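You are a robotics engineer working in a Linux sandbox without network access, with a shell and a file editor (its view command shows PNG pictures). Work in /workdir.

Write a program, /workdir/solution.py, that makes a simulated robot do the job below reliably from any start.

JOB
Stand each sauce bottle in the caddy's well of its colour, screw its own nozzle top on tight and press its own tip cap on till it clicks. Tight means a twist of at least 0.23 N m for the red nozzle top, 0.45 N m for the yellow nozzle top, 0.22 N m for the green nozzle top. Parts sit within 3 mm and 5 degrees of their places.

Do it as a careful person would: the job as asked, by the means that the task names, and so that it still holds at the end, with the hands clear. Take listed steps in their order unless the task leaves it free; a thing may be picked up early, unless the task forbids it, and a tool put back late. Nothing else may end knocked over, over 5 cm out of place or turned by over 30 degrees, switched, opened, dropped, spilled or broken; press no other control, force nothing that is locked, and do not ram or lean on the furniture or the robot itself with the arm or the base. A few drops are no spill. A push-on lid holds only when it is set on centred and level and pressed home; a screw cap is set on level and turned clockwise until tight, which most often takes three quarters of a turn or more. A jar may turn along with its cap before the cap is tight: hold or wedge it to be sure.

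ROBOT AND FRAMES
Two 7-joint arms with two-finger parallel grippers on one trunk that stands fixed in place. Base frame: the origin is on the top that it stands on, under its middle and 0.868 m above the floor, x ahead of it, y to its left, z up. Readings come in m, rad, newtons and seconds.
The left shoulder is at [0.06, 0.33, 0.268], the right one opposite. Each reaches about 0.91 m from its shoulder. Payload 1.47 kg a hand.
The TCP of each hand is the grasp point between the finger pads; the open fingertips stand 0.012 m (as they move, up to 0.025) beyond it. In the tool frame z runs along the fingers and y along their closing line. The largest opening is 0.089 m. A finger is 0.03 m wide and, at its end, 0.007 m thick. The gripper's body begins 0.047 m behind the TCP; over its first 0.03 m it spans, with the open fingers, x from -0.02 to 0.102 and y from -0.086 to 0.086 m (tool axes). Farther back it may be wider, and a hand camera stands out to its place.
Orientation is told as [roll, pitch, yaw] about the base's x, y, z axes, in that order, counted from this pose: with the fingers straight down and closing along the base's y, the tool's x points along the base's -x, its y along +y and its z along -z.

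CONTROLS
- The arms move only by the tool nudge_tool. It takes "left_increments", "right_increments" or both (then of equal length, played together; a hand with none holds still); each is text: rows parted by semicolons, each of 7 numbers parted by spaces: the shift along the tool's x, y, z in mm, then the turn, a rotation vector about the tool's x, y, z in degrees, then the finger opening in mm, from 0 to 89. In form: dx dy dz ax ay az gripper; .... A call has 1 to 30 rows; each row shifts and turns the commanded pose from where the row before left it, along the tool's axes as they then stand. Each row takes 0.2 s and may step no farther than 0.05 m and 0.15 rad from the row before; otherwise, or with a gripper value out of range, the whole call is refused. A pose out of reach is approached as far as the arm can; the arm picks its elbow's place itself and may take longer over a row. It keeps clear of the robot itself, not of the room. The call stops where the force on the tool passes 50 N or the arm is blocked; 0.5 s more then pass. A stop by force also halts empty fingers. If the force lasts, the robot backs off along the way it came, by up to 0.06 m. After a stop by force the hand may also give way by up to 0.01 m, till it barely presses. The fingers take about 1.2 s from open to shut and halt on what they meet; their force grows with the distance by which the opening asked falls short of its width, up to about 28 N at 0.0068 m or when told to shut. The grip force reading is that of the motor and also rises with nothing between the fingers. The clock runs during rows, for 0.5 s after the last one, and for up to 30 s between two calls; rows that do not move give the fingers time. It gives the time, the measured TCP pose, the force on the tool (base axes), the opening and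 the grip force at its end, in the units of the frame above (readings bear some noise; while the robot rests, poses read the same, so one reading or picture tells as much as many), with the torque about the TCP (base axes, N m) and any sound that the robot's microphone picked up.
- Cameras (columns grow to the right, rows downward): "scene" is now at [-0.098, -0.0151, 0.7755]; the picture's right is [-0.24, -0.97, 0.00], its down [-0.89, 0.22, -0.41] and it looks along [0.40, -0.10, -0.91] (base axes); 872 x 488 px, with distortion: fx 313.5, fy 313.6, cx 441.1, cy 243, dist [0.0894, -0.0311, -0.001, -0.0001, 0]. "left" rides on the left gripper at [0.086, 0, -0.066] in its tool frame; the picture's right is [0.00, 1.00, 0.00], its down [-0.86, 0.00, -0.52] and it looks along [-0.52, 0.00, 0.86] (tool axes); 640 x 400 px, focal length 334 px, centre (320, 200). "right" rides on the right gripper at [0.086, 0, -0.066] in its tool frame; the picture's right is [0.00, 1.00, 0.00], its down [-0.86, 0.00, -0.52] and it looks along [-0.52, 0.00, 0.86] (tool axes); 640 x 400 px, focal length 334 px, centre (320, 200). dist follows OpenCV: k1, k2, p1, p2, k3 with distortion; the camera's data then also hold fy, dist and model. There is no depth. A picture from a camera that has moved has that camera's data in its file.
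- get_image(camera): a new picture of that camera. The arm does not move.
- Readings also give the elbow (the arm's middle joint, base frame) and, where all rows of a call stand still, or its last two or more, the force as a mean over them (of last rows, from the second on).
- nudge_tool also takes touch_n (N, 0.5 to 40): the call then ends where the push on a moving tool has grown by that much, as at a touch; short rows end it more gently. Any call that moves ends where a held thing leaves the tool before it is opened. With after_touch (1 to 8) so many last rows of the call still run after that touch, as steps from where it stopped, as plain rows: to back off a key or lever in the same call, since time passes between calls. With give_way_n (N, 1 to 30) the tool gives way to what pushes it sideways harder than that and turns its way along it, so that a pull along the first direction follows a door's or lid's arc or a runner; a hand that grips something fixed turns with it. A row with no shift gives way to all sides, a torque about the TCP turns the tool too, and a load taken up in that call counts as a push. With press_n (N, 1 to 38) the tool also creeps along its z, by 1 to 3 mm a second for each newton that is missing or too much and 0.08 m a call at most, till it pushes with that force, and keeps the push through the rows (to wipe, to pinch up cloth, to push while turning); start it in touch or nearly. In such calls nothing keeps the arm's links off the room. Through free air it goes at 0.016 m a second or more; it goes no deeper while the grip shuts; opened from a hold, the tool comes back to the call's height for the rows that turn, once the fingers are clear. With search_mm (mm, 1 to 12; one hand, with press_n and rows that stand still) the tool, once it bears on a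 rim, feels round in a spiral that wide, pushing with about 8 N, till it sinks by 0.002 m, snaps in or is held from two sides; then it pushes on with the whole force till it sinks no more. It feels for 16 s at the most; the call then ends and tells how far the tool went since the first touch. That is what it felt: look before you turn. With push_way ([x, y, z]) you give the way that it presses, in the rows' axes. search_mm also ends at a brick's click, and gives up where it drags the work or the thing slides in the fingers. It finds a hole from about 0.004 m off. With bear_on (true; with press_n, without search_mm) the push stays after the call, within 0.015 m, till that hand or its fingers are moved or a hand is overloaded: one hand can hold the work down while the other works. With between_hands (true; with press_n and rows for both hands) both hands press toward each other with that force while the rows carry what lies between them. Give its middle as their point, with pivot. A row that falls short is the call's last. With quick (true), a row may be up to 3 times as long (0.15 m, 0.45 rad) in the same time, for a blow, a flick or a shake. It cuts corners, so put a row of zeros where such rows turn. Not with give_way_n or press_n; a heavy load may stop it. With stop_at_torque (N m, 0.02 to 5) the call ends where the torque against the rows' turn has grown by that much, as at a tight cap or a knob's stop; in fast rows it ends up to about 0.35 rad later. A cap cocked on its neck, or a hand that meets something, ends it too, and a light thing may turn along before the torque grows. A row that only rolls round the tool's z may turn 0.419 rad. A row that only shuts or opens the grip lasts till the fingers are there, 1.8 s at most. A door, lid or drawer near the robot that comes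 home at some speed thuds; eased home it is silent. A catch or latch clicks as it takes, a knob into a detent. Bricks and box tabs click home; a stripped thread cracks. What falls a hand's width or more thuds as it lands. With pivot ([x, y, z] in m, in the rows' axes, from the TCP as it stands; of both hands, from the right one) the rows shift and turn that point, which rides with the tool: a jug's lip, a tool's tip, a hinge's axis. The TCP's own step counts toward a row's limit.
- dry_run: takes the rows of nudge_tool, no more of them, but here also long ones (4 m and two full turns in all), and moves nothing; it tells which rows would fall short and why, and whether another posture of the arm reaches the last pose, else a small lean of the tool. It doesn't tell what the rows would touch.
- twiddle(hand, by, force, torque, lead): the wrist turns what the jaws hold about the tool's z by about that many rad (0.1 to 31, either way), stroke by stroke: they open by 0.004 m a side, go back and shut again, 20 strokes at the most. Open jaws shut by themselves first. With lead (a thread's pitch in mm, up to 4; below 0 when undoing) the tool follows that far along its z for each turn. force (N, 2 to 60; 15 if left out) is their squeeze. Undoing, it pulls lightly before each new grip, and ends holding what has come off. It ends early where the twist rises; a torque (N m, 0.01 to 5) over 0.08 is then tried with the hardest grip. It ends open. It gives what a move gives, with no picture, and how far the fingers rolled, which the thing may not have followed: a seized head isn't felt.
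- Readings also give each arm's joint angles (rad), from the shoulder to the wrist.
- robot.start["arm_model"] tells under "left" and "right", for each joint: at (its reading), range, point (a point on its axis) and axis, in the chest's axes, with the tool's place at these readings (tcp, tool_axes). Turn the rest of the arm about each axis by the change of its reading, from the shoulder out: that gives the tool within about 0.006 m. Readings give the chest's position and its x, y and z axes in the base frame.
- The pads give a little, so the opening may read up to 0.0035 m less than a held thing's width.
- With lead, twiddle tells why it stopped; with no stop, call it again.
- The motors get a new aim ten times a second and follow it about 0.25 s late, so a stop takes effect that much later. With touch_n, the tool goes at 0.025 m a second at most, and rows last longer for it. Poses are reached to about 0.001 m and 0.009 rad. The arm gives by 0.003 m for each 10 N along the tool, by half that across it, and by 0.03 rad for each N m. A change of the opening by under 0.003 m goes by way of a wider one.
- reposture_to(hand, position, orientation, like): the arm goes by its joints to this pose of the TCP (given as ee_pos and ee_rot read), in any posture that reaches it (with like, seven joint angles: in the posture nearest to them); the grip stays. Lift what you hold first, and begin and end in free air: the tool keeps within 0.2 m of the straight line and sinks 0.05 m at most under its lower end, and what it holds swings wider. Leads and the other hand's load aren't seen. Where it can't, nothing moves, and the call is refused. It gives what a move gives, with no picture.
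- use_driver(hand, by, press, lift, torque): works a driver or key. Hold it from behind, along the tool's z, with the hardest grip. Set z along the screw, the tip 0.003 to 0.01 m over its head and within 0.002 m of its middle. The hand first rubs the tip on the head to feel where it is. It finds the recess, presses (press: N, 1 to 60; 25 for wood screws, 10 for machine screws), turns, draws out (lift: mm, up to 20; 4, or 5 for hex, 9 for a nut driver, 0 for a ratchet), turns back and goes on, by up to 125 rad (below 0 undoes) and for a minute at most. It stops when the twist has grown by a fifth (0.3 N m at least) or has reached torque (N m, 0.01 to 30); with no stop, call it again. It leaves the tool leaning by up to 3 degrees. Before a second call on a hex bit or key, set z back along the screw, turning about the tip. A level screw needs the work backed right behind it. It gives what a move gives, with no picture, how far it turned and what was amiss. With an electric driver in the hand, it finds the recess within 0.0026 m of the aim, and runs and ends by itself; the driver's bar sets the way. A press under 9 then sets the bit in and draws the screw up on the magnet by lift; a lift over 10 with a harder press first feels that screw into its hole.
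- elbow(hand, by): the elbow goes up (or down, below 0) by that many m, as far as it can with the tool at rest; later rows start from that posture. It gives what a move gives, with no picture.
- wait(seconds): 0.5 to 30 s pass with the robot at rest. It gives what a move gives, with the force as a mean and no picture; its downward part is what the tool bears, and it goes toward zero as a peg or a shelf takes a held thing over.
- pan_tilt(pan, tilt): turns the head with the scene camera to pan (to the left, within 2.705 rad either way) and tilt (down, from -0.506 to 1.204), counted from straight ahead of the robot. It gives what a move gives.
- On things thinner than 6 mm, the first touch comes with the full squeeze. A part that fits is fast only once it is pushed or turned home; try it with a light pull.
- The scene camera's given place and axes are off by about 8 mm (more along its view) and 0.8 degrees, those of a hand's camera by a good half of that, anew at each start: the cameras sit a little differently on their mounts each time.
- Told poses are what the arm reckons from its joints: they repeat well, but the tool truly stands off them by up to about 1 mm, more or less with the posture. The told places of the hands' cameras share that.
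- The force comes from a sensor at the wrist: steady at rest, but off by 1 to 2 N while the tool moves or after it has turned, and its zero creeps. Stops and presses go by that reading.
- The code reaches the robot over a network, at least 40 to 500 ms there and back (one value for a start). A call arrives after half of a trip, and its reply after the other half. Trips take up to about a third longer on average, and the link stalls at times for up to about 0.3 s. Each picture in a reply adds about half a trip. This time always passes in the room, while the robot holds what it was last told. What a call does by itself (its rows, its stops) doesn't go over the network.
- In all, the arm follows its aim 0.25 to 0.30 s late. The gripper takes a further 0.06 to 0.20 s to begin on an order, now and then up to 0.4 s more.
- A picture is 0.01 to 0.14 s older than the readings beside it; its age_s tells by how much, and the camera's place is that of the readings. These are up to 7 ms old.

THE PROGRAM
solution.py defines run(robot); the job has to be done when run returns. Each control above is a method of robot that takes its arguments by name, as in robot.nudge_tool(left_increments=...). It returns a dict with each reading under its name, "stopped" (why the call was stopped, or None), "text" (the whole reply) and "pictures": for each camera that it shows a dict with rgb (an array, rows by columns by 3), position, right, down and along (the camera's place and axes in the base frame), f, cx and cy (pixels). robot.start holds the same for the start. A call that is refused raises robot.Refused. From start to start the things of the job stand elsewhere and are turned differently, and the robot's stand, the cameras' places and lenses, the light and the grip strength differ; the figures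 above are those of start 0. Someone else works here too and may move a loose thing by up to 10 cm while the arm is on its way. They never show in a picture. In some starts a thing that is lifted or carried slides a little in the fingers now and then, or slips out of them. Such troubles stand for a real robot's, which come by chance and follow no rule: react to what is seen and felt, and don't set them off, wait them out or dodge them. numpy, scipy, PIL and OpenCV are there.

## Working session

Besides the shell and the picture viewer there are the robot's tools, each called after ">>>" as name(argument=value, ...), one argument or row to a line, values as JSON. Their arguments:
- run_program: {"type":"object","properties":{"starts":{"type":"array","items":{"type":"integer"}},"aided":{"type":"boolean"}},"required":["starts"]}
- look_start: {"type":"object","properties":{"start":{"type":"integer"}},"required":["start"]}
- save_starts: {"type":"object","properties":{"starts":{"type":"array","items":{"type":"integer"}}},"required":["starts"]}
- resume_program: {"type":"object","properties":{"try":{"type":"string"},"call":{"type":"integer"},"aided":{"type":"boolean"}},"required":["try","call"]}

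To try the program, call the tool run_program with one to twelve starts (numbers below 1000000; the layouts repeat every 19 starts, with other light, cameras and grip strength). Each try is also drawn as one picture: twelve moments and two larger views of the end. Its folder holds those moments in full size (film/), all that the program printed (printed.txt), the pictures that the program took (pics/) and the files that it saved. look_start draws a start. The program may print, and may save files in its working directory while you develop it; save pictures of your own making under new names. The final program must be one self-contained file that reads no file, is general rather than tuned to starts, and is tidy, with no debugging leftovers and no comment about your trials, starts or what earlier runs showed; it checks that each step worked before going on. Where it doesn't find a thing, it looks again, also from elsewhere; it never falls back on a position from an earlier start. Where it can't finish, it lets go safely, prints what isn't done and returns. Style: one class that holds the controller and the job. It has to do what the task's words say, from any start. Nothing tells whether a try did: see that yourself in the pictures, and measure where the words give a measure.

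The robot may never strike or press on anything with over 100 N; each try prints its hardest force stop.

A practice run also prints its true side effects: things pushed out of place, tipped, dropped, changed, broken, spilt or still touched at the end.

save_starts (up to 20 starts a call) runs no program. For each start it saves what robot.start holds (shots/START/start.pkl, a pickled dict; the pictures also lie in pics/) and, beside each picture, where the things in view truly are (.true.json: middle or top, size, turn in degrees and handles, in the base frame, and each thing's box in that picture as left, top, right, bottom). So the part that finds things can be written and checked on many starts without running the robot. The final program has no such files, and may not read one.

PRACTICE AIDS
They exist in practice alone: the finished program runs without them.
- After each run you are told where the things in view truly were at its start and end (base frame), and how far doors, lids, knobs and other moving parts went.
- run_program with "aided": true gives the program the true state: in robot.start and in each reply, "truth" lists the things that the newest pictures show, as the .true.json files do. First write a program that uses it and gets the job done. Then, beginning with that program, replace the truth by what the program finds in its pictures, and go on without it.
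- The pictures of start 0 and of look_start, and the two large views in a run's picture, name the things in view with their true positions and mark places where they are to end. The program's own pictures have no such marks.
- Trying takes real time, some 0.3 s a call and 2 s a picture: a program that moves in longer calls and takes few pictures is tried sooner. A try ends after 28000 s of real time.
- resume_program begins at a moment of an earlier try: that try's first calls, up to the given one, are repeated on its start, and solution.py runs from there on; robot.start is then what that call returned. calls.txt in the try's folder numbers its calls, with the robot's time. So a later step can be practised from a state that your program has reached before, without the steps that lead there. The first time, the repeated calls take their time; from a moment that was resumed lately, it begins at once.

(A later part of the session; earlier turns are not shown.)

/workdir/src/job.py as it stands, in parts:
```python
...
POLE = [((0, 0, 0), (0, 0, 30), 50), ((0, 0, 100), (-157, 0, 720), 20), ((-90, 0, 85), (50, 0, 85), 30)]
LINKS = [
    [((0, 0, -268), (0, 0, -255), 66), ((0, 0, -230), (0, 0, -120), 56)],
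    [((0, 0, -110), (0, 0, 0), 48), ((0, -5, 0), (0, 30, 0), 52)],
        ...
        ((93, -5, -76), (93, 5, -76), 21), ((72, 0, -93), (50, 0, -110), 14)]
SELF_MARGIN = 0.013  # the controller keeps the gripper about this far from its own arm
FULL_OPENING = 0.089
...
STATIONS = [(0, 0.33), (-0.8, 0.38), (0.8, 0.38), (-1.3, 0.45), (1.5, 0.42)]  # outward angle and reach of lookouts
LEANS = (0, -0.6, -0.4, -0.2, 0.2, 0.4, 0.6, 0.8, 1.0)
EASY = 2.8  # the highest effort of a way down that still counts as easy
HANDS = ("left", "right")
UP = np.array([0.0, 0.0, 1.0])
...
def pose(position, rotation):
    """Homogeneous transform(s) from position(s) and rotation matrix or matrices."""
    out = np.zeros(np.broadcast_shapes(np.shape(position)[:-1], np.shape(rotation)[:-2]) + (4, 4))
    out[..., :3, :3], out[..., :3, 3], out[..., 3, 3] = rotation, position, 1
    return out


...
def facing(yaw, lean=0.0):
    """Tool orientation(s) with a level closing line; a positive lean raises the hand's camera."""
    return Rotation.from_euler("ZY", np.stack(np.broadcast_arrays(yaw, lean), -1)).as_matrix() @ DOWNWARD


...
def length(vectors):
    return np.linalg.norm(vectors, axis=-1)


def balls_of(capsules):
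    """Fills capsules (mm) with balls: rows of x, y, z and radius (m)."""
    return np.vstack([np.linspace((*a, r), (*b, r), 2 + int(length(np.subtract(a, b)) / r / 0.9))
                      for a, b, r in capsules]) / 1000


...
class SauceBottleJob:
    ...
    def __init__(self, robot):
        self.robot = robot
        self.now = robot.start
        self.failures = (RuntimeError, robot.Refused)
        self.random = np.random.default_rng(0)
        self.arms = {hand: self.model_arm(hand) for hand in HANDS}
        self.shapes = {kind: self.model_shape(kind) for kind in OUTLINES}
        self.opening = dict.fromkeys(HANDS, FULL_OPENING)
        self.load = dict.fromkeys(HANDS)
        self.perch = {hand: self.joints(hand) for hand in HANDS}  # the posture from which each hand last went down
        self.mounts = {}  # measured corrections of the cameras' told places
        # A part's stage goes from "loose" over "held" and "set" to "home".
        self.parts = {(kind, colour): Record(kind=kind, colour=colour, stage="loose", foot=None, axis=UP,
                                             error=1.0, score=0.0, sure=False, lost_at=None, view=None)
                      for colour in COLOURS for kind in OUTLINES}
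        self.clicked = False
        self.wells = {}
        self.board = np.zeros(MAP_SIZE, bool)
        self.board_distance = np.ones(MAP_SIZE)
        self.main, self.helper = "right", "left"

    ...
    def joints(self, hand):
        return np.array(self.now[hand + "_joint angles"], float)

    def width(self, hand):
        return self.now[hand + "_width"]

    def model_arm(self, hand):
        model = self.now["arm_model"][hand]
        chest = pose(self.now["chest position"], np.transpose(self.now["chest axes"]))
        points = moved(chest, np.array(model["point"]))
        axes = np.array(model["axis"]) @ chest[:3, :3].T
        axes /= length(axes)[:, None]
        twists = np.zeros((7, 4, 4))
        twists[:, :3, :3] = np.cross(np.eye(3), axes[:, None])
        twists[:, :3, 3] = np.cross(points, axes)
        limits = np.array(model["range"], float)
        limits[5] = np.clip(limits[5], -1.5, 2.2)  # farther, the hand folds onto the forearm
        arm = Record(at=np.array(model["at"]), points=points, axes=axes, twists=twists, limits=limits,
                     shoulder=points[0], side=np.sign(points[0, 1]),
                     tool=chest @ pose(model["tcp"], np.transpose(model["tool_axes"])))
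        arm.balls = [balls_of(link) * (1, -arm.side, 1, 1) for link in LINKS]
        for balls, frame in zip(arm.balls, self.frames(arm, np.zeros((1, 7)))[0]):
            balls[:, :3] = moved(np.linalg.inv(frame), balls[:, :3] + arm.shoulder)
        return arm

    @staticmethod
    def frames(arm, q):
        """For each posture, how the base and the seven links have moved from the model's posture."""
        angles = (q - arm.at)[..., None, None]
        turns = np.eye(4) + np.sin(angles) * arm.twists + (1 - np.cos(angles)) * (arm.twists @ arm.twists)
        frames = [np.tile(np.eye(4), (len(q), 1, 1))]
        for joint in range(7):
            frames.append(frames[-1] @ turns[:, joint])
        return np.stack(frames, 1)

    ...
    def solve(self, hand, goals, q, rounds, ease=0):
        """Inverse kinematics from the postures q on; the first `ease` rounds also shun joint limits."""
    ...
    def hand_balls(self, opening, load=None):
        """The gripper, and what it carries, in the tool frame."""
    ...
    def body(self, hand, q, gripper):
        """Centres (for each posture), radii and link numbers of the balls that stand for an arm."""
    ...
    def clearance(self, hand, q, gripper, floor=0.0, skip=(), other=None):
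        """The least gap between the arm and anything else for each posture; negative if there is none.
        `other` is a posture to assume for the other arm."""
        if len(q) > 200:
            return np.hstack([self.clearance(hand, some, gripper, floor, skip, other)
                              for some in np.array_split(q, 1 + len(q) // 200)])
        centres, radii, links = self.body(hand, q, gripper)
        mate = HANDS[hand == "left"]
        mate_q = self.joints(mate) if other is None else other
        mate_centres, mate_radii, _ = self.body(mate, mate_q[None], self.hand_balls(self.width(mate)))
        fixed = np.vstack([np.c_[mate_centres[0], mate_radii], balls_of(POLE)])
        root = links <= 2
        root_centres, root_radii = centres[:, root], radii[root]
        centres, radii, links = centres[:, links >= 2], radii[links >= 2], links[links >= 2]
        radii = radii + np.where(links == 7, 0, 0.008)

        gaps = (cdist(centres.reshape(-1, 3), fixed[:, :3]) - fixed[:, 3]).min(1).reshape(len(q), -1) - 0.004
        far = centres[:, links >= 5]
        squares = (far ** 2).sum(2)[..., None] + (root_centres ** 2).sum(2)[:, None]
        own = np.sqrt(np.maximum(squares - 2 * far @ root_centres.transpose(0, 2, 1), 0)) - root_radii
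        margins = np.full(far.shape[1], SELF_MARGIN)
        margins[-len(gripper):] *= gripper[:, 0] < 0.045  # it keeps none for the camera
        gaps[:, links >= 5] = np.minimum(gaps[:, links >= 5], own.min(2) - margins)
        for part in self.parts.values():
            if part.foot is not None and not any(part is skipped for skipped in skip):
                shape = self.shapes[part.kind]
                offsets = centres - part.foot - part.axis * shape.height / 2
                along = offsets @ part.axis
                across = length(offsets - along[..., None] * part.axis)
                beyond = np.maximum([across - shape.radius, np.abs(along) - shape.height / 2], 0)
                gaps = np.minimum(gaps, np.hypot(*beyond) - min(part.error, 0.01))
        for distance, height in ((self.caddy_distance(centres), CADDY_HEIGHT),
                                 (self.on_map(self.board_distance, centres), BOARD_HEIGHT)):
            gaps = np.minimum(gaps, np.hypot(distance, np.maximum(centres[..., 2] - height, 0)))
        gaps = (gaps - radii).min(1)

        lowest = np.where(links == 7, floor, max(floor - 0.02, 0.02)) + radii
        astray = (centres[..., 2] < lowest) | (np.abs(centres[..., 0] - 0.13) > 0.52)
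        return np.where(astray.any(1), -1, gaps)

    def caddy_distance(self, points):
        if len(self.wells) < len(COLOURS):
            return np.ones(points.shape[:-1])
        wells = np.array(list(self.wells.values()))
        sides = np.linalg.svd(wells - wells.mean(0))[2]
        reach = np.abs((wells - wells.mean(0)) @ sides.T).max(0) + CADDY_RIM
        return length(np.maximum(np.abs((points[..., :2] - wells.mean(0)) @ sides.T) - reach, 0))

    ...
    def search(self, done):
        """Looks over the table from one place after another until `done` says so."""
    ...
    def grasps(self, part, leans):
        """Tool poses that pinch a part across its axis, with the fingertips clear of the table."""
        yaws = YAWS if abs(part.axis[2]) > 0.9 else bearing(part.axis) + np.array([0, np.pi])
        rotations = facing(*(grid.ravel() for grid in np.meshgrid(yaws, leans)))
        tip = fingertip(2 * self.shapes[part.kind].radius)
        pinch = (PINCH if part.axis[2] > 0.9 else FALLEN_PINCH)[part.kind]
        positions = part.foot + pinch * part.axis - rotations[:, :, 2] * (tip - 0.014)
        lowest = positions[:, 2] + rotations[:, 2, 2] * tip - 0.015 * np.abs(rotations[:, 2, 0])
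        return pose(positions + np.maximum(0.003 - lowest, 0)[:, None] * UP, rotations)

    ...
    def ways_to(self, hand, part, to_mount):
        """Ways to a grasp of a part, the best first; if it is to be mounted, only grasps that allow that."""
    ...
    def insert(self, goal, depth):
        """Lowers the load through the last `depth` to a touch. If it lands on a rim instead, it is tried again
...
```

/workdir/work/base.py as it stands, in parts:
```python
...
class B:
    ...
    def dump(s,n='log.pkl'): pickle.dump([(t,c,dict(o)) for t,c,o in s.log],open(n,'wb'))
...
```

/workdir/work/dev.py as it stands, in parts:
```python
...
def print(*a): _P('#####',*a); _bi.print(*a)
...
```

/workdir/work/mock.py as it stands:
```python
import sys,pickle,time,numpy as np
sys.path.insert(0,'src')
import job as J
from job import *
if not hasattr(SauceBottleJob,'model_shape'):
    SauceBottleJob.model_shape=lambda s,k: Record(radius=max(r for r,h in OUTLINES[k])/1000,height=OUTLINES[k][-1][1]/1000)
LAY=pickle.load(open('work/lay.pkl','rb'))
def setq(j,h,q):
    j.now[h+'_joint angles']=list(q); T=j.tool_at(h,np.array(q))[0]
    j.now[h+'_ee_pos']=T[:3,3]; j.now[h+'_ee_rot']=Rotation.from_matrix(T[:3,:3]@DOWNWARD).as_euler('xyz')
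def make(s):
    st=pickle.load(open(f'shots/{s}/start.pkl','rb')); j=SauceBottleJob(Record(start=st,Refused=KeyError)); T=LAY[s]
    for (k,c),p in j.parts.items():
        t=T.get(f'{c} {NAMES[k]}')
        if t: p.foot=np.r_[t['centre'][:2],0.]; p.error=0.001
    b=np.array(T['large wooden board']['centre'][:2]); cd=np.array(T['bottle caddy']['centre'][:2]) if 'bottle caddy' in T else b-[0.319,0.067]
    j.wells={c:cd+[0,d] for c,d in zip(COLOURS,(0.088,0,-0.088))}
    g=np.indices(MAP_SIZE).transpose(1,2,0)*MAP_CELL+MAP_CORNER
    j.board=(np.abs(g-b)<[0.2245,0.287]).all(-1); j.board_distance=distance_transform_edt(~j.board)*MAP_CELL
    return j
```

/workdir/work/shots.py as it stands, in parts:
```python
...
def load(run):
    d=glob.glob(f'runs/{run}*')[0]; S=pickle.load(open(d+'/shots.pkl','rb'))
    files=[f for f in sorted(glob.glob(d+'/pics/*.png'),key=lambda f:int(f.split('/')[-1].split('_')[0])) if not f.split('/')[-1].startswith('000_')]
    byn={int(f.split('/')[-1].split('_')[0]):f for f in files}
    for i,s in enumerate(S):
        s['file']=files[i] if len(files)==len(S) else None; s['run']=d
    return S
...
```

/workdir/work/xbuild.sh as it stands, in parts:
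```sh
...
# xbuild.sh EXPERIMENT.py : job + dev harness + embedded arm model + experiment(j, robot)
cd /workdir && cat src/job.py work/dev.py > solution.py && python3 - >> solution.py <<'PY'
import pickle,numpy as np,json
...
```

View /workdir/work/m.png

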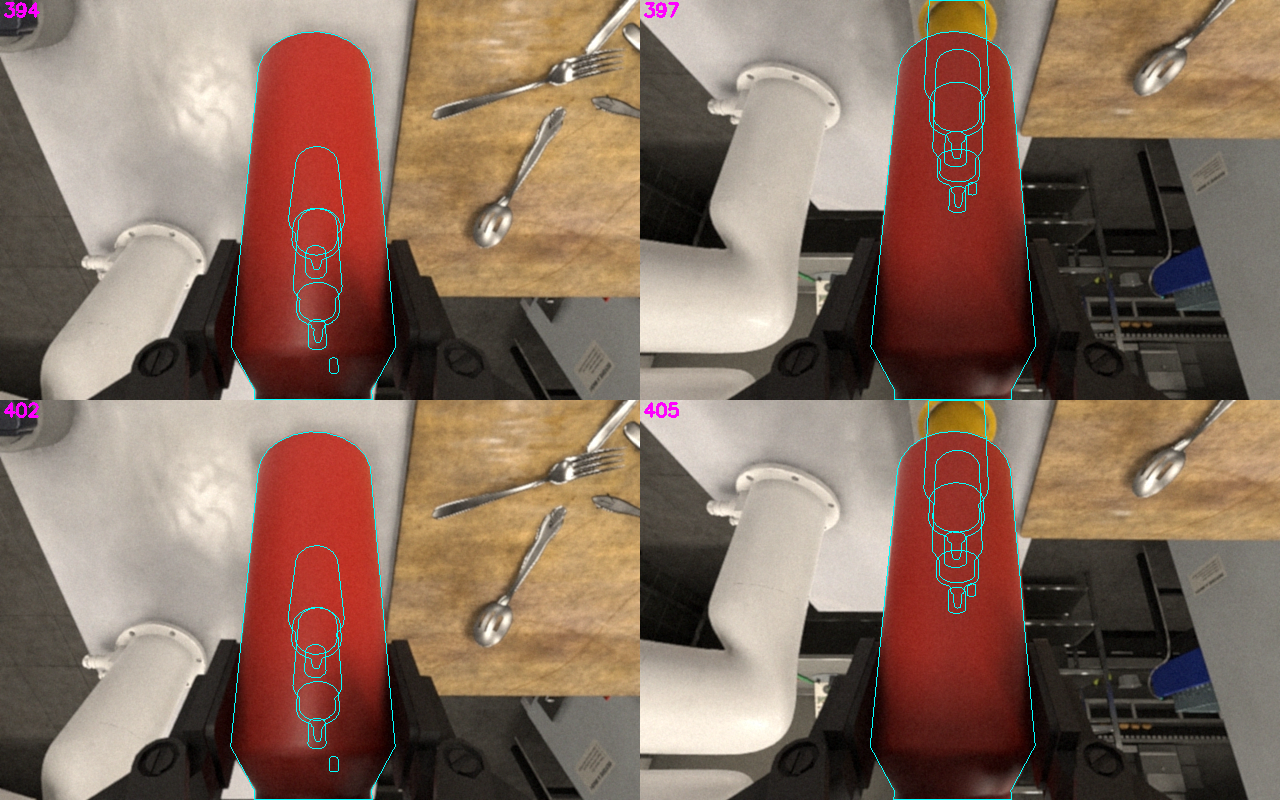

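```bash
cd /workdir && cat > work/t15.py <<'E'
import sys,re,glob; sys.path.insert(0,'work')
from mock import *
np.set_printoptions(precision=3,suppress=True,linewidth=220)
j=make(5)
here,q0,out=pickle.load(open('runs/025_start5/dry.pkl','rb'))
import collections
print(collections.Counter(re.sub(r'[\d.]+','N',o[4].split(';')[0]) for o in out))
tab={}
for op,z,lean,dy,t in out:
    d=re.search(r'row (.*?) \(row (\d): (.*?); short by ([\d.]+) m and ([\d.]+)',t)
    if not d: v='  ok'
    elif d[2]!='4': v='  r'+d[2]
    else: v=f"{1000*float(d[4]):3.0f}"+('b' if 'body' in d[3] else 'x')
    tab.setdefault((op,z),{}).setdefault(lean,[]).append(v)
for k,v in tab.items():
    print(k)
    for l,row in v.items(): print(f'  {l:5.1f}',' '.join(row))
E
python work/t15.py
```

```text
Counter({"right hand would fall short: row N (row N: the arm would meet the robot's body": 473, 'right hand would fall short: row N (row N: joint N at its end (N is at the shoulder)': 86, 'right hand would fall short: row N (row N: joint N, N at its end (N is at the shoulder)': 38, "right hand would fall short: row N, N (row N: the arm would meet the robot's body": 25, 'right hand would fall short: row N, N (row N: joint N at its end (N is at the shoulder)': 7, 'right hand would fall short: row N, N (row N: joint N, N at its end (N is at the shoulder)': 7, 'right hand would fall short: row N (row N: joint N, N, N at its end (N is at the shoulder)': 1})
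(0.03, 0.025)
   -0.9   r3   r3 187b 154b 134b 111b  82b 109b 133b 153b 187b 244x   r3
   -0.6   r3 283b 189x 163b 133b 109b  80b 108b 133b 163b 198x 225b 247b
   -0.3 212b 246x 199x 170b 134b 111b 104x 111b 137x 178b 212x 226b 212b
    0.0 211b 198x 197b 180x 187b 187b 180x 197b 197b 180x 197b 197b 197b
    0.3 153b 146b 144b 169b 200x 225x 187b 223x 199x 169b 134x 138b 152b
    0.6 123b 116b 136b 165b 198b 225b 252b 211b 189x 163b 133b 114b 117b
    0.9  90b 109b 133b 159b 187b 244x   r3   r3 187b 154b 134b 111b  91b
(0.03, 0.06)
   -0.9   r3   r3 178b 151b 138b 117b  86b 117b 138b 150b 180b 269x   r3
   -0.6   r3 255x 200x 153b 137b 117b  87b 117b 137b 149b 188x 256x 259b
   -0.3 275b 268b 199x 159x 147b 126b 102b 125x 137b 158b 197x 236x 256b
    0.0 200b 200b 170x 166x 164x 164x 166x 170x 170x 166x 170x 170x 181b
    0.3 156b 159b 137b 158b 197x 236x 246x 236x 199x 159x 137b 137b 150b
    0.6 125b 117b 144b 149b 188x 256b 265b 227b 200x 153b 137b 117b 114b
    0.9  97b 117b 137b 150b 184b 269x   r3   r3 199b 151b 137b 117b  97b
(0.03, 0.11)
   -0.9   r3   r3 177b 144b 127b 108b  76b 103b 125b 139b 177b 294x   r3
   -0.6   r3 295b 185x 153b 127b 108b  76b 103b 127b 148b 170b 280b 292x
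   -0.3 261b 230x 174x 154b 127b 106b  98b 102b 125b 152b 154b 210x 233x
    0.0 187b 163x 135x 154b 137x 132x 131x 132x 135x 154b 137x 153b 178b
    0.3 141b 134b 136b 154b 154b 210x 227x 214x 174x 154b 127b 133b 144b
    0.6 108b 106b 127b 148b 170b 275x 292b 275x 185x 151b 127b 108b 109b
    0.9  79b 103b 125b 149b 177b 294x   r3   r3 177b 144b 127b 108b  87b
(0.03, 0.17)
   -0.9   r3   r3 167b 138b 122b 100b  70b  97b 120b 138b 170b 301x   r3
   -0.6   r3 248x 169b 140b 125b 105b  72b  98b 123b 140b 156b 213x 281x
   -0.3 191b 163b 162b 141b 127b 106b 101b 106b 125b 148b 153b 155b 192b
    0.0 175b 158b 150b 143b 136b 117b 128b 130b 128b 153b 137b 147b 183b
    0.3 153b 135b 130b 141b 150b 153b 166x 157b 144b 150b 127b 134b 155b
    0.6 125b 105b 123b 139b 150b 213x 284x 248x 156b 141b 125b 116b 122b
    0.9 107b  94b 120b 135b 162b 301x   r3   r3 170b 138b 122b 100b  84b
(0.03, 0.24)
   -0.9   r3 267x 184b 138b 113b 102b  80b  91b 122b 140b 181b 184b   r3
   -0.6 200b 183b 175b 140b 113b 100b  75b  88b 119b 145b 170b 155b 209b
   -0.3 187b 165b 138b 140b 122b  99b  75b  91b 117b 149b 153b 153b 200b
    0.0 145b 136b 125b 140b 134b 106b  89b 103b 123b 150b 139b 119b 159b
    0.3  88b  97b 138b 144b 148b 122b 138b 135b 136b 150b 128b 102b  88b
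    0.6  88b  88b 113b 149b 164b 145b 194x 156b 153b 149b 122b 103b  81b
    0.9  86b  88b 123b 150b 175b 180b   r3 267x 167b 148b 123b 106b  86b
(0.062, 0.025)
   -0.9   r3   r3 187b 154b 134b 111b  82b 109b 133b 153b 187b 244x   r3
   -0.6   r3 283b 189x 163b 133b 109b  80b 108b 133b 163b 198x 225b 247b
   -0.3 212b 246x 199x 170b 134b 111b 104x 111b 137x 178b 212x 226b 212b
    0.0 211b 198x 197b 180x 187b 187b 180x 197b 197b 180x 197b 197b 197b
    0.3 153b 146b 144b 169b 200x 225x 187b 223x 199x 169b 134x 138b 152b
    0.6 123b 116b 136b 165b 198b 225b 252b 211b 189x 163b 133b 114b 117b
    0.9  90b 109b 133b 159b 187b 244x   r3   r3 187b 154b 134b 111b  91b
(0.062, 0.11)
   -0.9   r3   r3 177b 144b 127b 108b  76b 103b 125b 139b 177b 294x   r3
   -0.6   r3 295b 185x 153b 127b 108b  76b 103b 127b 148b 170b 280b 292x
   -0.3 261b 230x 174x 154b 127b 106b  98b 102b 125b 152b 154b 210x 233x
    0.0 187b 163x 135x 154b 137x 132x 131x 132x 135x 154b 137x 153b 178b
    0.3 141b 134b 136b 154b 154b 210x 227x 214x 174x 154b 127b 133b 144b
    0.6 108b 106b 127b 148b 170b 275x 292b 275x 185x 151b 127b 108b 109b
    0.9  79b 103b 125b 149b 177b 294x   r3   r3 177b 144b 127b 108b  87b
```

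```bash
cd /workdir && cat > work/t16.py <<'E'
import sys,re,glob; sys.path.insert(0,'work')
from mock import *
np.set_printoptions(precision=3,suppress=True,linewidth=220)
j=make(5); print(j.arms['right'].limits.T)
here,q0,out=pickle.load(open('runs/025_start5/dry.pkl','rb'))
gr=j.hand_balls(FULL_OPENING); tab={}; D0=[]
for op,z,lean,dy,t in out:
    if op>0.05: continue
    d=re.search(r'row (.*?) \(row (\d): (.*?); short by ([\d.]+) m and ([\d.]+)',t)
    v='    .'
    if d and d[2]=='4' and 'body' in d[3] and float(d[4])<0.19:
        R1=facing(np.pi+dy); R=facing(np.pi+dy,lean); q=q0[None]
        P=[pose(here[:3,3],facing(np.pi+dy*s)) for s in np.linspace(0,1,12)]+[pose(here[:3,3],facing(np.pi+dy,lean*s)) for s in np.linspace(0,1,5)]+[pose(np.r_[here[:2,3],zz],R) for zz in np.linspace(here[2,3],z,8)]+[pose(np.r_[x,here[1,3],z],R) for x in np.linspace(0.36,0.06+float(d[4]),10)]
        for p in P: q,ok=j.solve('right',p[None],q,3)
        c,r,lk=j.body('right',q,gr); c=c[0]; D=cdist(c,c)-r-r[:,None]
        cam=np.r_[np.zeros((lk<7).sum(),bool),gr[:,0]>=0.045]; hand=(lk==7)&~cam
        G=[[D[s][:,lk==k].min() for k in range(3)] for s in (hand,cam,(lk==5)|(lk==6))]; G=np.array(G); a,b=np.unravel_index(G.argmin(),G.shape)
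        v=f"{1000*G.min():3.0f}{'hcl'[a]}{b}"; D0.append((z,lean,dy,float(d[4]),float(d[5]),q[0],ok[0]))
    tab.setdefault((op,z),{}).setdefault(lean,[]).append(v)
for k,v in tab.items():
    print(k)
    for l,row in v.items(): print(f'  {l:5.1f}',' '.join(row))
pickle.dump(D0,open('work/dry_stops.pkl','wb')); print(np.percentile([d[4] for d in D0],[50,90,100]))
E
python work/t16.py
```

```text
[[-3.054 -2.025 -3.054 -0.052 -3.054 -1.5   -3.054]
 [ 3.054  2.059  3.054  3.159  3.054  2.2    3.054]]
(0.03, 0.025)
   -0.9     .     .   9l1  23h0  18h0  15h0  16h0  14h0  17h0  23h0  29h0     .     .
   -0.6     .     .     .  25h0  16h0  12h0  13h0  12h0  16h0  25h0     .     .     .
   -0.3     .     .     .  10l1  27l1  39l1     .  39l2     .  39l1     .     .     .
    0.0     .     .     .     .  31l1  39l1     .     .     .     .     .     .     .
    0.3  10l2   6l2   7l2  15l2     .     .   8h1     .     .  36l1     .   7c0  10c0
    0.6  12c0   8c0   6l2  -4l2     .     .     .     .     .  25h0  16h0   7c0   6c0
    0.9  14c0  14h0  17h0  14l2 -34l2     .     .     .  27l0  23h0  18h0  15h0  15c0
(0.03, 0.06)
   -0.9     .     .   1l1  21h0  31h0  30h0  28h0  30h0  31h0  20h0  22h0     .     .
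   -0.6     .     .     .  16h0  30h0  30h0  29h0  30h0  30h0  12h0     .     .     .
   -0.3     .     .     .     .  31l1  39l2  39l2     .  39l2  39l1     .     .     .
    0.0     .     .     .     .     .     .     .     .     .     .     .     .  25c0
    0.3  14c0  22l2  13l2  18l2     .     .     .     .     .     .  37l1   6c0   8c0
    0.6  18c0  13c0  19l2  -1l2     .     .     .     .     .  16h0  30h0  13c0   7c0
    0.9  26c0  30h0  31h0   8l2 -30l2     .     .     .     .  21h0  31h0  30h0  26c0
(0.03, 0.11)
   -0.9     .     .  14l1  15h0  19h0  21h0  20h0  17h0  18h0  11h0  21h0     .     .
   -0.6     .     .     .  17h0  19h0  20h0  19h0  16h0  19h0  13h0  39l2     .     .
   -0.3     .     .     .  19h0  19h0  19h0  21h1  16h0  17h0  18h0  27h1     .     .
    0.0  25c0     .     .  28h1     .     .     .     .     .  28h1     .  18c1  17c0
    0.3   8c1  12c1  26l2  20h0  24h1     .     .     .     .  20h0  19h0  11c1  11c1
    0.6   3c1   6c1  19h0  13h0   8l2     .     .     .     .  16h0  19h0   8c1   6c1
    0.9  -5c2  15c2  18h0  15l2 -17l2     .     .     .  22h0  15h0  19h0  21h0  19c1
(0.03, 0.17)
   -0.9     .     .  17h1  20h1  19h0  18h0  19h0  16h0  17h0  20h1  20h1     .     .
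   -0.6     .     .  15h2  12h1  20h0  21h0  19h1  15h0  18h0  12h1  12h1     .     .
   -0.3     .  14c1  15h2   7h1  21h0  21h0  20h1  21h0  20h0  14h1  18h1   8c1     .
    0.0   8c1  15c1  17h1   8h1  16h1  14h1  21h1  29h1   9h1  18h1  17h1   7c1  19c1
    0.3   5c1   8c1  13h2   7h1  15h1  21h1     .  26h1  10h1  16h1  21h0   7c1  14c1
    0.6   6c1   2c1  16h2  12h1   6h1     .     .     .  12h1  13h1  20h0  13c1  14c1
    0.9   4c2  10c1  17h0  18h1  -5l2     .     .     .  20h1  20h1  19h0  18h0  11c1
(0.03, 0.24)
   -0.9     .     .  16h1  15h1  14h1  22h1  18h1  11h1  21h1  17h1  24h1  13h1     .
   -0.6     .  10h2  15h1  13h1  14h1  21h1  14h1   9h1  19h1  17h1  21h1   4c1     .
   -0.3   2c1  12c1  -8h1  10h1  21h1  21h1  15h1  10h1  15h1  17h1  17h1   3c1     .
    0.0  -2c1   9c1  -6h1   6h1  17h1  20h1   5h1  13h1   6h1  17h1  19h1  -2c1   8c1
    0.3 -13h2 -11h2  11h2   8h1  15h1  12h1  18h1  21h1   4h1  17h1  23h1  16c1   2c1
    0.6 -15h2 -13h2  -4h2  12h1  17h1  17h1     .  13h2   7h1  18h1  21h1  21h1  19h1
    0.9 -24h2 -18h2   3h2  13h1  20h1   7l2     .     .  12h1  21h1  21h1  23h1  22h1
[0. 0. 0.]
```

```bash
cd /workdir && python - <<'E'
s=open('src/job.py').read()
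old=s[s.index("        centres, radii, links = self.body(hand, q, gripper)\n        mate ="):s.index("        for part in self.parts.values():\n            if part.foot is not None and not any")]
new='''        centres, radii, links = self.body(hand, q, np.vstack([gripper, self.keep_out]))
        root, far = links <= 2, links >= 5
        squares = (centres[:, far] ** 2).sum(2)[..., None] + (centres[:, root] ** 2).sum(2)[:, None]
        apart = np.sqrt(np.maximum(squares - 2 * centres[:, far] @ centres[:, root].transpose(0, 2, 1), 0))
        own = (apart - radii[root] - radii[far, None]).min((1, 2)) - 0.005

        moving = np.flatnonzero(links >= 2)[:-len(self.keep_out)]
        centres, links = centres[:, moving], links[moving]
        radii = radii[moving] + np.where(links == 7, 0, 0.008)
        mate = HANDS[hand == "left"]
        mate_q = self.joints(mate) if other is None else other
        mate_centres, mate_radii, _ = self.body(mate, mate_q[None], self.hand_balls(self.width(mate)))
        fixed = np.vstack([np.c_[mate_centres[0], mate_radii], balls_of(POLE)])
        gaps = (cdist(centres.reshape(-1, 3), fixed[:, :3]) - fixed[:, 3]).min(1).reshape(len(q), -1) - 0.004
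'''
s=s.replace(old,new)
s=s.replace("        gaps = (gaps - radii).min(1)\n","        gaps = np.minimum((gaps - radii).min(1), own)\n")
s=s.replace("""    [((0, 0, -268), (0, 0, -255), 66), ((0, 0, -230), (0, 0, -120), 56)],""","""    [((0, 0, -268), (0, 0, -255), 60), ((0, 0, -225), (0, 0, -215), 66), ((0, 0, -190), (0, 0, -120), 56)],""")
s=s.replace("SELF_MARGIN = 0.013  # the controller keeps the gripper about this far from its own arm","SELF_MARGIN = 0.014  # the controller keeps this much more room round the open gripper, and half of it at the camera")
s=s.replace("""        self.opening = dict.fromkeys(HANDS, FULL_OPENING)
""","""        self.keep_out = self.hand_balls(FULL_OPENING)
        self.keep_out[:, 3] += SELF_MARGIN * np.where(self.keep_out[:, 0] < 0.045, 1, 0.5)
        self.opening = dict.fromkeys(HANDS, FULL_OPENING)
""")
open('src/job.py','w').write(s)
E
cat > work/t17.py <<'E'
import sys,re,glob; sys.path.insert(0,'work')
from mock import *
np.set_printoptions(precision=3,suppress=True,linewidth=220)
j=make(5)
for p in j.parts.values(): p.foot=None
j.wells={}; j.board_distance[:]=1
setq(j,'left',[1.1,-0.2,0,2,0,1.3,0])
tab={}
for z,lean,dy,r,_,q,ok in pickle.load(open('work/dry_stops.pkl','rb')):
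    g=j.clearance('right',q[None],j.hand_balls(0.03),-1)[0]
    tab.setdefault(z,{}).setdefault(lean,{})[round(np.degrees(dy))]=f'{1000*g:3.0f}'+('*' if q[3]>3.08 else ' ')
for k,v in tab.items():
    print(k)
    for l,row in v.items(): print(f'  {l:5.1f}',' '.join(row.get(a,'  . ') for a in [-170,-150,-120,-90,-60,-30,0,30,60,90,120,150,170]))
E
python work/t17.py; grep -n "astray\|lowest = np.where" src/job.py
```

```text
0.025
   -0.9   .    .   -1   -5   -2   -4   -9   -6   -3   -5   -1    .    . 
   -0.6   .    .    .   -0*  -2   -6   -7*  -7   -2   -0*   .    .    . 
   -0.3   .    .    .    5*  22*  34*   .   34*   .   27*   .    .    . 
    0.0   .    .    .    .   26*  34*   .    .    .    .    .    .    . 
    0.3  -1    1*   2*  10*   .    .  -11*   .    .   31*   .   -5*  -2 
    0.6   0   -4    1   -9*   .    .    .    .    .   -0*  -2   -5   -6 
    0.9  -5   -6   -3   -0  -39*   .    .    .   -1*  -5   -2   -4   -4 
0.06
   -0.9   .    .   -4*   2    2    1   -8    1    2    2    2*   .    . 
   -0.6   .    .    .   -3*   0   -0   -6    0    0   -7*   .    .    . 
   -0.3   .    .    .    .   17*  15*  22*   .   21*  26*   .    .    . 
    0.0   .    .    .    .    .    .    .    .    .    .    .    .   13*
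    0.3   2   15    8*  13*   .    .    .    .    .    .   17*  -6*  -4 
    0.6   6    0    7   -7*   .    .    .    .    .   -3*   0   -0   -5 
    0.9  -1    1    2    2  -35*   .    .    .    .    2    2    1   -1 
0.11
   -0.9   .    .    3*  -4    0    2   -8   -2   -2   -8    2*   .    . 
   -0.6   .    .    .   -2   -0    2   -5   -3    0   -6*  21*   .    . 
   -0.3   .    .    .   -0*   0*   0*   2*  -3*  -2*  -1*   8*   .    . 
    0.0  13*   .    .    9*   .    .    .    .    .    9*   .    6*   5*
    0.3  -4   -0    8*   1*   5*   .    .    .    .    1*   0*  -1   -1 
    0.6  -9   -6    0   -6*   3*   .    .    .    .   -3*  -0   -4   -6 
    0.9 -17   -2   -2    0  -22*   .    .    .    3*  -4    0    2   -1 
0.17
   -0.9   .    .   -2*   1   -0   -1  -10   -3   -6  -15    1*   .    . 
   -0.6   .    .   -4*  -7    1    2   -9   -4   -1   -7   -7*   .    . 
   -0.3   .   -1*  -4* -12    2    2    1    2    1   -5   -1*  -4*   . 
    0.0  -4    3   -2  -11   -3   -5*   2   10  -10   -1   -2   -5    7 
    0.3  -7   -4   -6  -12   -4*   2*   .    7*  -9*  -3    2   -5    2 
    0.6  -6  -10   -3   -7  -13*   .    .    .   -7*  -6    1    1    2 
    0.9  -8   -5   -4  -14  -10*   .    .    .    1*   1   -0   -1   -2 
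0.24
   -0.9   .    .   -3   -4   -5    3   -1   -8  -55  -23    5   -6*   . 
   -0.6   .   -9   -4   -6   -5    2   -5  -10    0   -2    2   -8    . 
   -0.3 -10   -3  -27   -9    2    2   -4   -9   -4   -2   -2   -9    . 
    0.0 -14  -10  -25  -13   -2    1  -14   -6  -13   -2   -0  -14   -4 
    0.3 -32  -30   -8  -11   -4   -7   -1    2  -15   -2    4    2  -10 
    0.6 -34  -32  -23   -7   -2   -2    .   -6* -12   -1    2    2    0 
    0.9 -43  -37  -56  -19    1   -6*   .    .   -7    2    2    4    3 
290:        lowest = np.where(links == 7, floor, max(floor - 0.02, 0.02)) + radii
291:        astray = (centres[..., 2] < lowest) | (np.abs(centres[..., 0] - 0.13) > 0.52)
292:        return np.where(astray.any(1), -1, gaps)
```

```bash
cd /workdir && python - <<'E'
s=open('src/job.py').read()
s=s.replace("""        limits[5] = np.clip(limits[5], -1.5, 2.2)  # farther, the hand folds onto the forearm
""","""        limits[3, 1], limits[5] = 3.1, np.clip(limits[5], -1.5, 2.2)  # farther, the arm folds onto itself
""")
old=s[s.index("        lowest = positions[:, 2] + rotations[:, 2, 2] * tip"):s.index("    @staticmethod\n    def standable")]
new='''        for arm in self.arms.values():  # close by an arm's base, a small part is taken with the pads' inner edge
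            outward = (part.foot - arm.shoulder) * (1, 1, 0)
            if part.kind != "bottle" and length(outward) < 0.15:
                across = np.cross(rotations[:, :, 1], UP)
                positions += 0.007 * np.sign(across @ outward)[:, None] * across
        lowest = positions[:, 2] + rotations[:, 2, 2] * tip - 0.015 * np.abs(rotations[:, 2, 0])
        return pose(positions + np.maximum(0.003 - lowest, 0)[:, None] * UP, rotations)

'''
s=s.replace(old,new)
s=s.replace("LEANS = (0, -0.6, -0.4, -0.2, 0.2, 0.4, 0.6, 0.8, 1.0)","LEANS = (0, -0.6, -0.45, -0.3, -0.2, 0.2, 0.35, 0.5, 0.65, 0.8, 1.0)")
open('src/job.py','w').write(s)
E
cat > work/t18.py <<'E'
import sys,re,glob; sys.path.insert(0,'work')
from mock import *
from multiprocessing import Pool
def job(a):
    s,kind,r,az=a
    j=make(s)
    for p in j.parts.values(): p.foot=None
    setq(j,'left',[1.1,-0.2,0,2,0,1.3,0]); setq(j,'right',[-1.1,-0.2,0,2,0,1.3,0])
    p=j.parts[kind,'red']; p.foot=np.array([0.06+r*np.cos(az),-0.33+r*np.sin(az),0]); p.error=0.001
    if j.caddy_distance(p.foot)<j.shapes[kind].radius+0.01: return ' -- '
    w=j.ways_to('right',p,False)
    if w: return f'{len(w):3d} '
    return ' L  ' if j.ways_to('left',p,False) else '  0 '
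if __name__=='__main__':
  with Pool(8) as P:
    for s in (5,15):
      print(s,make(s).wells)
      for kind in ('cap','top'):
        AZ=np.radians([-60,-30,-15,0,15,30,45,60,90]); RS=(0.095,0.105,0.115,0.13,0.15,0.17)
        res=P.map(job,[(s,kind,r,az) for r in RS for az in AZ])
        print(kind)
        for i,r in enumerate(RS): print(f'  {r:.3f}',''.join(res[i*len(AZ):(i+1)*len(AZ)]))
E
nproc; time OMP_NUM_THREADS=1 python work/t18.py
```

```text
2
5 {'red': array([ 0.285, -0.142]), 'yellow': array([ 0.285, -0.23 ]), 'green': array([ 0.285, -0.318])}
cap
  0.095  17  19   7   0   0   0   1   1   8 
  0.105  37  29  20  10   3   3   5   3  12 
  0.115  57  50  41  14   6   4   1   3  25 
  0.130 155 136  92  22  34  27  29  30  53 
  0.150 226 198  92  17  21  47  33  47  64 
  0.170 340 288  34  --   1  36  67  68  92 
top
  0.095  17  19   7   0   0   0   1   1   8 
  0.105  32  26  12   5   0   0   0   2  11 
  0.115  56  48  40  14   6   4   1   2  25 
  0.130 151 132  72  17  26  25  27  26  50 
  0.150 220 195  40   6  15  43  31  46  61 
  0.170 336 275  --  --  --  22  62  67  87 
15 {'red': array([ 0.235, -0.092]), 'yellow': array([ 0.235, -0.18 ]), 'green': array([ 0.235, -0.268])}
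cap
  0.095  17  19  12   0   0   0   0  L    8 
  0.105  38  40  26   4   0   0   5   3  12 
  0.115  56  59  46   0   0   0  L    2  25 
  0.130 157 151  94  --  --   0  14  26  52 
  0.150 229 209 151  --  --  --   3  44  64 
  0.170 341 291 250  --  --  --  --  59  87 
top
  0.095  17  19   7   0   0   0   0  L    8 
  0.105  32  33  13   0   0   0   0   2  11 
  0.115  57  55  31  --  --   0   0   2  25 
  0.130 151 146  90  --  --  --   7  23  50 
  0.150 221 208 136  --  --  --  --  44  61 
  0.170 335 287 220  --  --  --  --  53  83 
real	3m46.069s
user	6m55.879s
sys	0m16.285s
```

```bash
cd /workdir && python -m py_compile src/job.py && grep -n "keep_out\|0.007 \* np.sign" src/job.py; grep -n -B16 -A14 'no free way' runs/024_start20/out.txt | head -64 | sed -E 's/F\[[^]]*\] T\[[^]]*\]//' | cut -c1-230
```

```text
150:        self.keep_out = self.hand_balls(FULL_OPENING)
151:        self.keep_out[:, 3] += SELF_MARGIN * np.where(self.keep_out[:, 0] < 0.045, 1, 0.5)
263:        centres, radii, links = self.body(hand, q, np.vstack([gripper, self.keep_out]))
269:        moving = np.flatnonzero(links >= 2)[:-len(self.keep_out)]
1065:                positions += 0.007 * np.sign(across @ outward)[:, None] * across
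450-  422 [746.5|1180] r 10r [0.0, 0.0, 0.7, 0.0, 0.0, 85.9] g0 stop_at_torque=0.15 -> [0.287, -0.2431, 0.167] [0.004, 0.006, 0.595]  w0.0425 q[-0.81, -1.4, 0.94, 2.76, 0.92, 1.63, 2.04] 
451-  423 [751.4|1187] r 7r [0.0, 0.0, 0.0, 0.0, 0.0, -85.9] g0  -> [0.2874, -0.2432, 0.1666] [0.002, -0.002, 2.094]  w0.0425 q[-0.55, -1.12, 0.82, 2.8, 0.73, 1.36, 0.75] 
452-  424 [754.0|1193] r 10r [0.0, 0.0, 0.7, 0.0, 0.0, 85.9] g0 stop_at_torque=0.15 -> [0.2874, -0.2429, 0.1658] [0.0, 0.007, 0.6]  w0.0425 q[-0.81, -1.4, 0.95, 2.76, 0.92, 1.62, 2.04] 
453-  425 [758.7|1201] r 7r [0.0, 0.0, 0.0, 0.0, 0.0, -85.6] g0  -> [0.2872, -0.2432, 0.1657] [0.002, 0.0, 2.087]  w0.0428 q[-0.55, -1.12, 0.82, 2.81, 0.74, 1.36, 0.75] 
454-  426 [760.6|1205] r 10r [0.0, 0.0, 0.7, 0.0, 0.0, 85.9] g0 stop_at_torque=0.15 -> [0.2874, -0.2433, 0.1653] [0.005, 0.002, 1.372]  w0.0428 q[-0.67, -1.24, 0.89, 2.79, 0.83, 1.48, 1.37] STOP stopped in row 7 (right hand): the 
455-  427 [761.5|1207] r 1r [0.0, 0.0, 0.0, 0.0, 0.0, 2.0] g0  -> [0.287, -0.2431, 0.1653] [0.003, 0.003, 1.349]  w0.0428 q[-0.67, -1.24, 0.89, 2.79, 0.83, 1.48, 1.39] 
456-  428 [762.3|1208] r 1r [0.0, 0.0, 0.0, 0.0, 0.0, 2.0] g0  -> [0.2869, -0.2431, 0.1653] [0.003, 0.004, 1.316]  w0.0428 q[-0.68, -1.25, 0.9, 2.79, 0.83, 1.48, 1.42] 
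457-  429 [763.2|1210] r 1r [0.0, 0.0, 0.0, 0.0, 0.0, 2.0] g0  -> [0.287, -0.2431, 0.1653] [0.003, 0.004, 1.28]  w0.0428 q[-0.69, -1.26, 0.9, 2.79, 0.84, 1.5, 1.45] 
458-  430 [764.1|1211] r 1r [0.0, 0.0, 0.0, 0.0, 0.0, 2.0] g0  -> [0.287, -0.2431, 0.1653] [0.003, 0.003, 1.249]  w0.0428 q[-0.7, -1.27, 0.9, 2.79, 0.85, 1.5, 1.48] 
459-  431 [764.9|1213] r 1r [0.0, 0.0, 0.0, 0.0, 0.0, 2.0] g0  -> [0.2869, -0.243, 0.1653] [0.003, 0.004, 1.215]  w0.0428 q[-0.7, -1.28, 0.91, 2.78, 0.85, 1.51, 1.51] 
460-  432 [765.8|1214] r 1r [0.0, 0.0, 0.0, 0.0, 0.0, 2.0] g0  -> [0.2876, -0.2434, 0.1652] [0.004, 0.003, 1.18]  w0.0428 q[-0.71, -1.28, 0.91, 2.78, 0.86, 1.51, 1.53] 
461-##### The red nozzle top took a twist of 0.40 N m.
462-  433 [766.8|1215] r 1r [0.0, 0.0, 0.0, 0.0, 0.0, 0.0] g56  -> [0.2875, -0.2433, 0.1651] [0.004, 0.004, 1.166]  w0.0561 q[-0.71, -1.28, 0.91, 2.78, 0.86, 1.51, 1.55] 
463-  434 [769.3|1220] r 9r [0.9, 0.9, -236.0, 0.0, 0.0, 0.0] g56  -> [0.2869, -0.244, 0.402] [0.002, 0.004, 1.166]  w0.0561 q[-0.86, -1.03, 0.52, 2.11, 0.48, 1.95, 1.6] 
464-  435 [770.8|1221] l 1r [0.0, 0.0, 0.0, 0.0, 0.0, 0.0] g74  -> [0.289, -0.2368, 0.1048] [0.054, 1.48, 1.27]  w0.0732 q[-0.28, 1.74, 1.34, 2.16, 0.09, 0.01, -1.92] 
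465-  436 [772.6|1223] l 6r [142.0, 0.7, -12.9, 0.0, 0.0, 0.0] g74  -> [0.2886, -0.2369, 0.2471] [0.056, 1.478, 1.272]  w0.0732 q[-0.3, 1.45, 1.55, 2.24, 0.18, -0.01, -1.66] 
466:##### Trouble: no free way for the left arm.
467-== tighten red nozzle top (call 436, cpu 97)
468-== hold_bottle red (call 436, cpu 97)
469-  437 [781.4|1237] l repost dq=0.013 -> [0.2883, -0.2355, 0.242] [0.003, 1.421, 1.225]  w0.0732 q[-0.3, 1.37, 1.54, 2.25, 0.19, -0.02, -1.62] 
470-  439 [783.5|1239] l 6r [-123.3, -0.5, 19.1, -0.0, -0.1, 0.0] g74  -> [0.289, -0.2361, 0.1171] [0.007, 1.423, 1.229]  w0.0732 q[-0.27, 1.64, 1.34, 2.19, 0.04, -0.03, -1.8] 
471-  440 [784.8|1240] l 3r [-11.8, 0.3, 1.9, -0.0, -0.2, 0.1] g74 touch_n=4 -> [0.2893, -0.2359, 0.1047] [-0.005, 1.412, 1.216]  w0.0732 q[-0.26, 1.66, 1.32, 2.18, 0.03, -0.02, -1.81] 
472-  441 [786.8|1243] l 1r [0.0, 0.0, 0.0, 0.0, 0.0, 0.0] g0  -> [0.2894, -0.2359, 0.1051] [-0.002, 1.412, 1.22]  w0.0515 q[-0.26, 1.66, 1.32, 2.18, 0.03, -0.02, -1.81] 
473-  442 [789.2|1247] l 1r [0.0, 0.0, 0.0, 0.0, 0.0, 0.0] g74  -> [0.2894, -0.2359, 0.1051] [-0.002, 1.412, 1.22]  w0.0735 q[-0.26, 1.66, 1.32, 2.18, 0.03, -0.02, -1.81] 
474-  443 [791.1|1248] l 6r [134.7, -0.0, -21.6, 0.0, 0.0, 0.0] g74  -> [0.2884, -0.2352, 0.2414] [-0.002, 1.414, 1.22]  w0.0735 q[-0.3, 1.37, 1.53, 2.25, 0.12, -0.02, -1.56] 
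475:##### Trouble: no free way for the left arm.
476-== clear_hands  (call 443, cpu 106)
477-  444 [799.5|1262] r repost dq=0.051 -> [0.241, -0.6871, 0.3486] [0.0, 0.0, 2.041]  w0.0561 q[-1.05, -0.26, -0.04, 1.97, -0.01, 1.44, 0.01] 
478:##### Trouble: no free way for the left arm.
479-== tighten red nozzle top (call 444, cpu 112)
480-== hold_bottle red (call 444, cpu 112)
481-  445 [806.8|1274] r 3r [0.0, 0.0, -52.3, 0.0, 0.0, 0.0] g56  -> [0.2411, -0.6859, 0.4006] [0.002, 0.0, 2.041]  w0.0561 q[-1.04, -0.24, -0.05, 1.8, -0.01, 1.58, 0.01] 
482-  446 [809.1|1278] l repost dq=0.025 -> [0.2885, -0.2353, 0.2425] [-0.004, 1.416, 1.22]  w0.0735 q[-0.3, 1.37, 1.53, 2.25, 0.12, -0.02, -1.56] 
483-  448 [811.1|1280] l 6r [-123.7, -0.3, 19.8, -0.1, 0.2, -0.0] g74  -> [0.2889, -0.2369, 0.1166] [0.009, 1.424, 1.23]  w0.0735 q[-0.26, 1.66, 1.33, 2.19, -0.03, -0.03, -1.74] 
484-  449 [812.4|1281] l 3r [-11.4, 0.5, 1.0, 0.0, -0.2, 0.1] g74 touch_n=4 -> [0.2889, -0.2361, 0.1057] [0.007, 1.424, 1.229]  w0.0735 q[-0.27, 1.68, 1.32, 2.18, -0.04, -0.02, -1.76] 
485-  450 [814.4|1283] l 1r [0.0, 0.0, 0.0, 0.0, 0.0, 0.0] g0  -> [0.2889, -0.2361, 0.1057] [0.01, 1.424, 1.232]  w0.0515 q[-0.27, 1.68, 1.32, 2.18, -0.04, -0.02, -1.76] 
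486-  451 [817.2|1288] r repost dq=0.004 -> [0.345, -0.4156, 0.3682] [-0.091, -0.016, 2.173]  w0.0561 q[-0.8, -0.67, 0.28, 2.2, 0.27, 1.57, 0.4] 
487-  452 [819.4|1291] r repost dq=0.012 -> [0.2861, -0.2435, 0.2505] [0.0, -0.003, 2.096]  w0.0561 q[-0.55, -1.1, 0.62, 2.61, 0.54, 1.55, 0.79] 
488-  455 pic right
489-     measure well [ 0.2848 -0.2425] [0.285, -0.33, 0.026] ['red sauce bottle: err [-1.  -1.1 -0.5] true [0.286, -0.243, 0.08] tilt 0', 'red nozzle top: err [ 0.4 -0.9  3.4] true [0.286, -0.243, 0.162] tilt 0'] [np.float64(0.82
490-  456 [822.5|1299] l 2r [-0.2, 0.5, -1.0, 0.0, 0.0, 0.0] g0  -> [0.2887, -0.2355, 0.1056] [0.009, 1.424, 1.231]  w0.0515 q[-0.27, 1.68, 1.32, 2.18, -0.04, -0.02, -1.76] 
491-  457 [823.6|1301] l 2r [0.0, 0.6, -0.4, 0.0, 0.0, 0.0] g0  -> [0.2877, -0.2348, 0.1057] [0.012, 1.424, 1.234]  w0.0515 q[-0.27, 1.68, 1.32, 2.18, -0.04, -0.02, -1.76] 
492-  459 pic right
493-     measure well [ 0.2849 -0.2425] [0.285, -0.33, 0.026] ['red sauce bottle: err [-0.  -1.9 -0.5] true [0.285, -0.242, 0.08] tilt 0', 'red nozzle top: err [ 1.3 -1.7  4.3] true [0.285, -0.242, 0.162] tilt 0'] [np.float64(0.82
494-  460 [827.1|1309] r 4r [0.2, -0.2, 62.3, 0.0, 0.1, 0.1] g56  -> [0.2864, -0.2439, 0.189] [0.002, -0.003, 2.096]  w0.0561 q[-0.52, -1.1, 0.73, 2.76, 0.65, 1.4, 0.78] 
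495-  461 [828.7|1312] r 5r [-0.2, -0.1, 22.7, 0.1, 0.2, 0.1] g56 touch_n=4 -> [0.2866, -0.2441, 0.1661] [-0.002, 0.004, 2.088]  w0.0561 q[-0.5, -1.09, 0.78, 2.82, 0.7, 1.33, 0.79] 
496-  462 [830.7|1315] r 1r [0.0, 0.0, 0.0, 0.0, 0.0, 0.0] g0  -> [0.2865, -0.2442, 0.1663] [-0.002, 0.005, 2.088]  w0.0428 q[-0.5, -1.09, 0.78, 2.82, 0.7, 1.33, 0.79] 
497-  463 [831.7|1318] r 10r [0.0, 0.0, 0.7, 0.0, 0.0, 85.9] g0 stop_at_torque=0.15 -> [0.2862, -0.2442, 0.1663] [-0.002, 0.005, 2.066]  w0.0428 q[-0.5, -1.09, 0.79, 2.82, 0.7, 1.33, 0.81] STOP stopped in row 2 (right hand): the t
498-  464 [832.5|1320] r 1r [0.0, 0.0, 0.0, 0.0, 0.0, 2.0] g0  -> [0.2862, -0.2438, 0.1662] [0.002, 0.005, 2.047]  w0.0428 q[-0.5, -1.1, 0.79, 2.81, 0.7, 1.34, 0.83] 
499-  465 [833.4|1322] r 1r [0.0, 0.0, 0.0, 0.0, 0.0, 2.0] g0  -> [0.2861, -0.2436, 0.1661] [0.001, 0.005, 2.019]  w0.0428 q[-0.51, -1.1, 0.79, 2.81, 0.71, 1.34, 0.85] 
500-  466 [834.3|1324] r 1r [0.0, 0.0, 0.0, 0.0, 0.0, 2.0] g0  -> [0.2862, -0.2436, 0.1661] [0.0, 0.005, 1.981]  w0.0428 q[-0.52, -1.11, 0.8, 2.81, 0.71, 1.34, 0.89] 
501-  467 [835.1|1326] r 1r [0.0, 0.0, 0.0, 0.0, 0.0, 2.0] g0  -> [0.286, -0.2436, 0.1661] [0.002, 0.007, 1.95]  w0.0428 q[-0.52, -1.11, 0.8, 2.81, 0.72, 1.35, 0.92] 
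502-  468 [836.0|1328] r 1r [0.0, 0.0, 0.0, 0.0, 0.0, 2.0] g0  -> [0.2861, -0.2436, 0.1661] [0.003, 0.005, 1.927]  w0.0428 q[-0.52, -1.11, 0.8, 2.81, 0.72, 1.35, 0.93] 
503-##### The red nozzle top took a twist of 0.69 N m.
504-  469 [837.3|1331] r 1r [0.0, 0.0, 0.0, 0.0, 0.0, 0.0] g56  -> [0.2863, -0.2437, 0.1661] [0.001, 0.005, 1.9]  w0.0561 q[-0.53, -1.12, 0.81, 2.81, 0.72, 1.35, 0.96] 
505-  470 [839.7|1335] r 9r [1.2, 0.2, -234.9, 0.0, 0.0, 0.0] g56  -> [0.2855, -0.2442, 0.4011] [0.002, 0.005, 1.899]  w0.0561 q[-0.65, -0.94, 0.48, 2.13, 0.39, 1.87, 1.01] 
506-  471 [841.2|1337] l 1r [0.0, 0.0, 0.0, 0.0, 0.0, 0.0] g74  -> [0.2877, -0.2347, 0.1057] [0.009, 1.423, 1.223]  w0.0735 q[-0.27, 1.68, 1.32, 2.18, -0.04, -0.01, -1.76] 
507-  472 [843.1|1339] l 6r [135.3, 0.2, -20.1, 0.0, 0.0, 0.0] g74  -> [0.2874, -0.2351, 0.2425] [0.009, 1.423, 1.222]  w0.0735 q[-0.3, 1.4, 1.52, 2.25, 0.05, -0.01, -1.51] 
508:##### Trouble: no free way for the left arm.
509-== clear_hands  (call 472, cpu 121)
510-  473 [851.5|1352] r repost dq=0.046 -> [0.2419, -0.6865, 0.3484] [0.0, 0.002, 2.04]  w0.0561 q[-1.05, -0.26, -0.04, 1.97, -0.01, 1.43, 0.01] 
511:##### Trouble: no free way for the left arm.
512-== tighten red nozzle top (call 473, cpu 127)
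513-== hold_bottle red (call 473, cpu 127)
```

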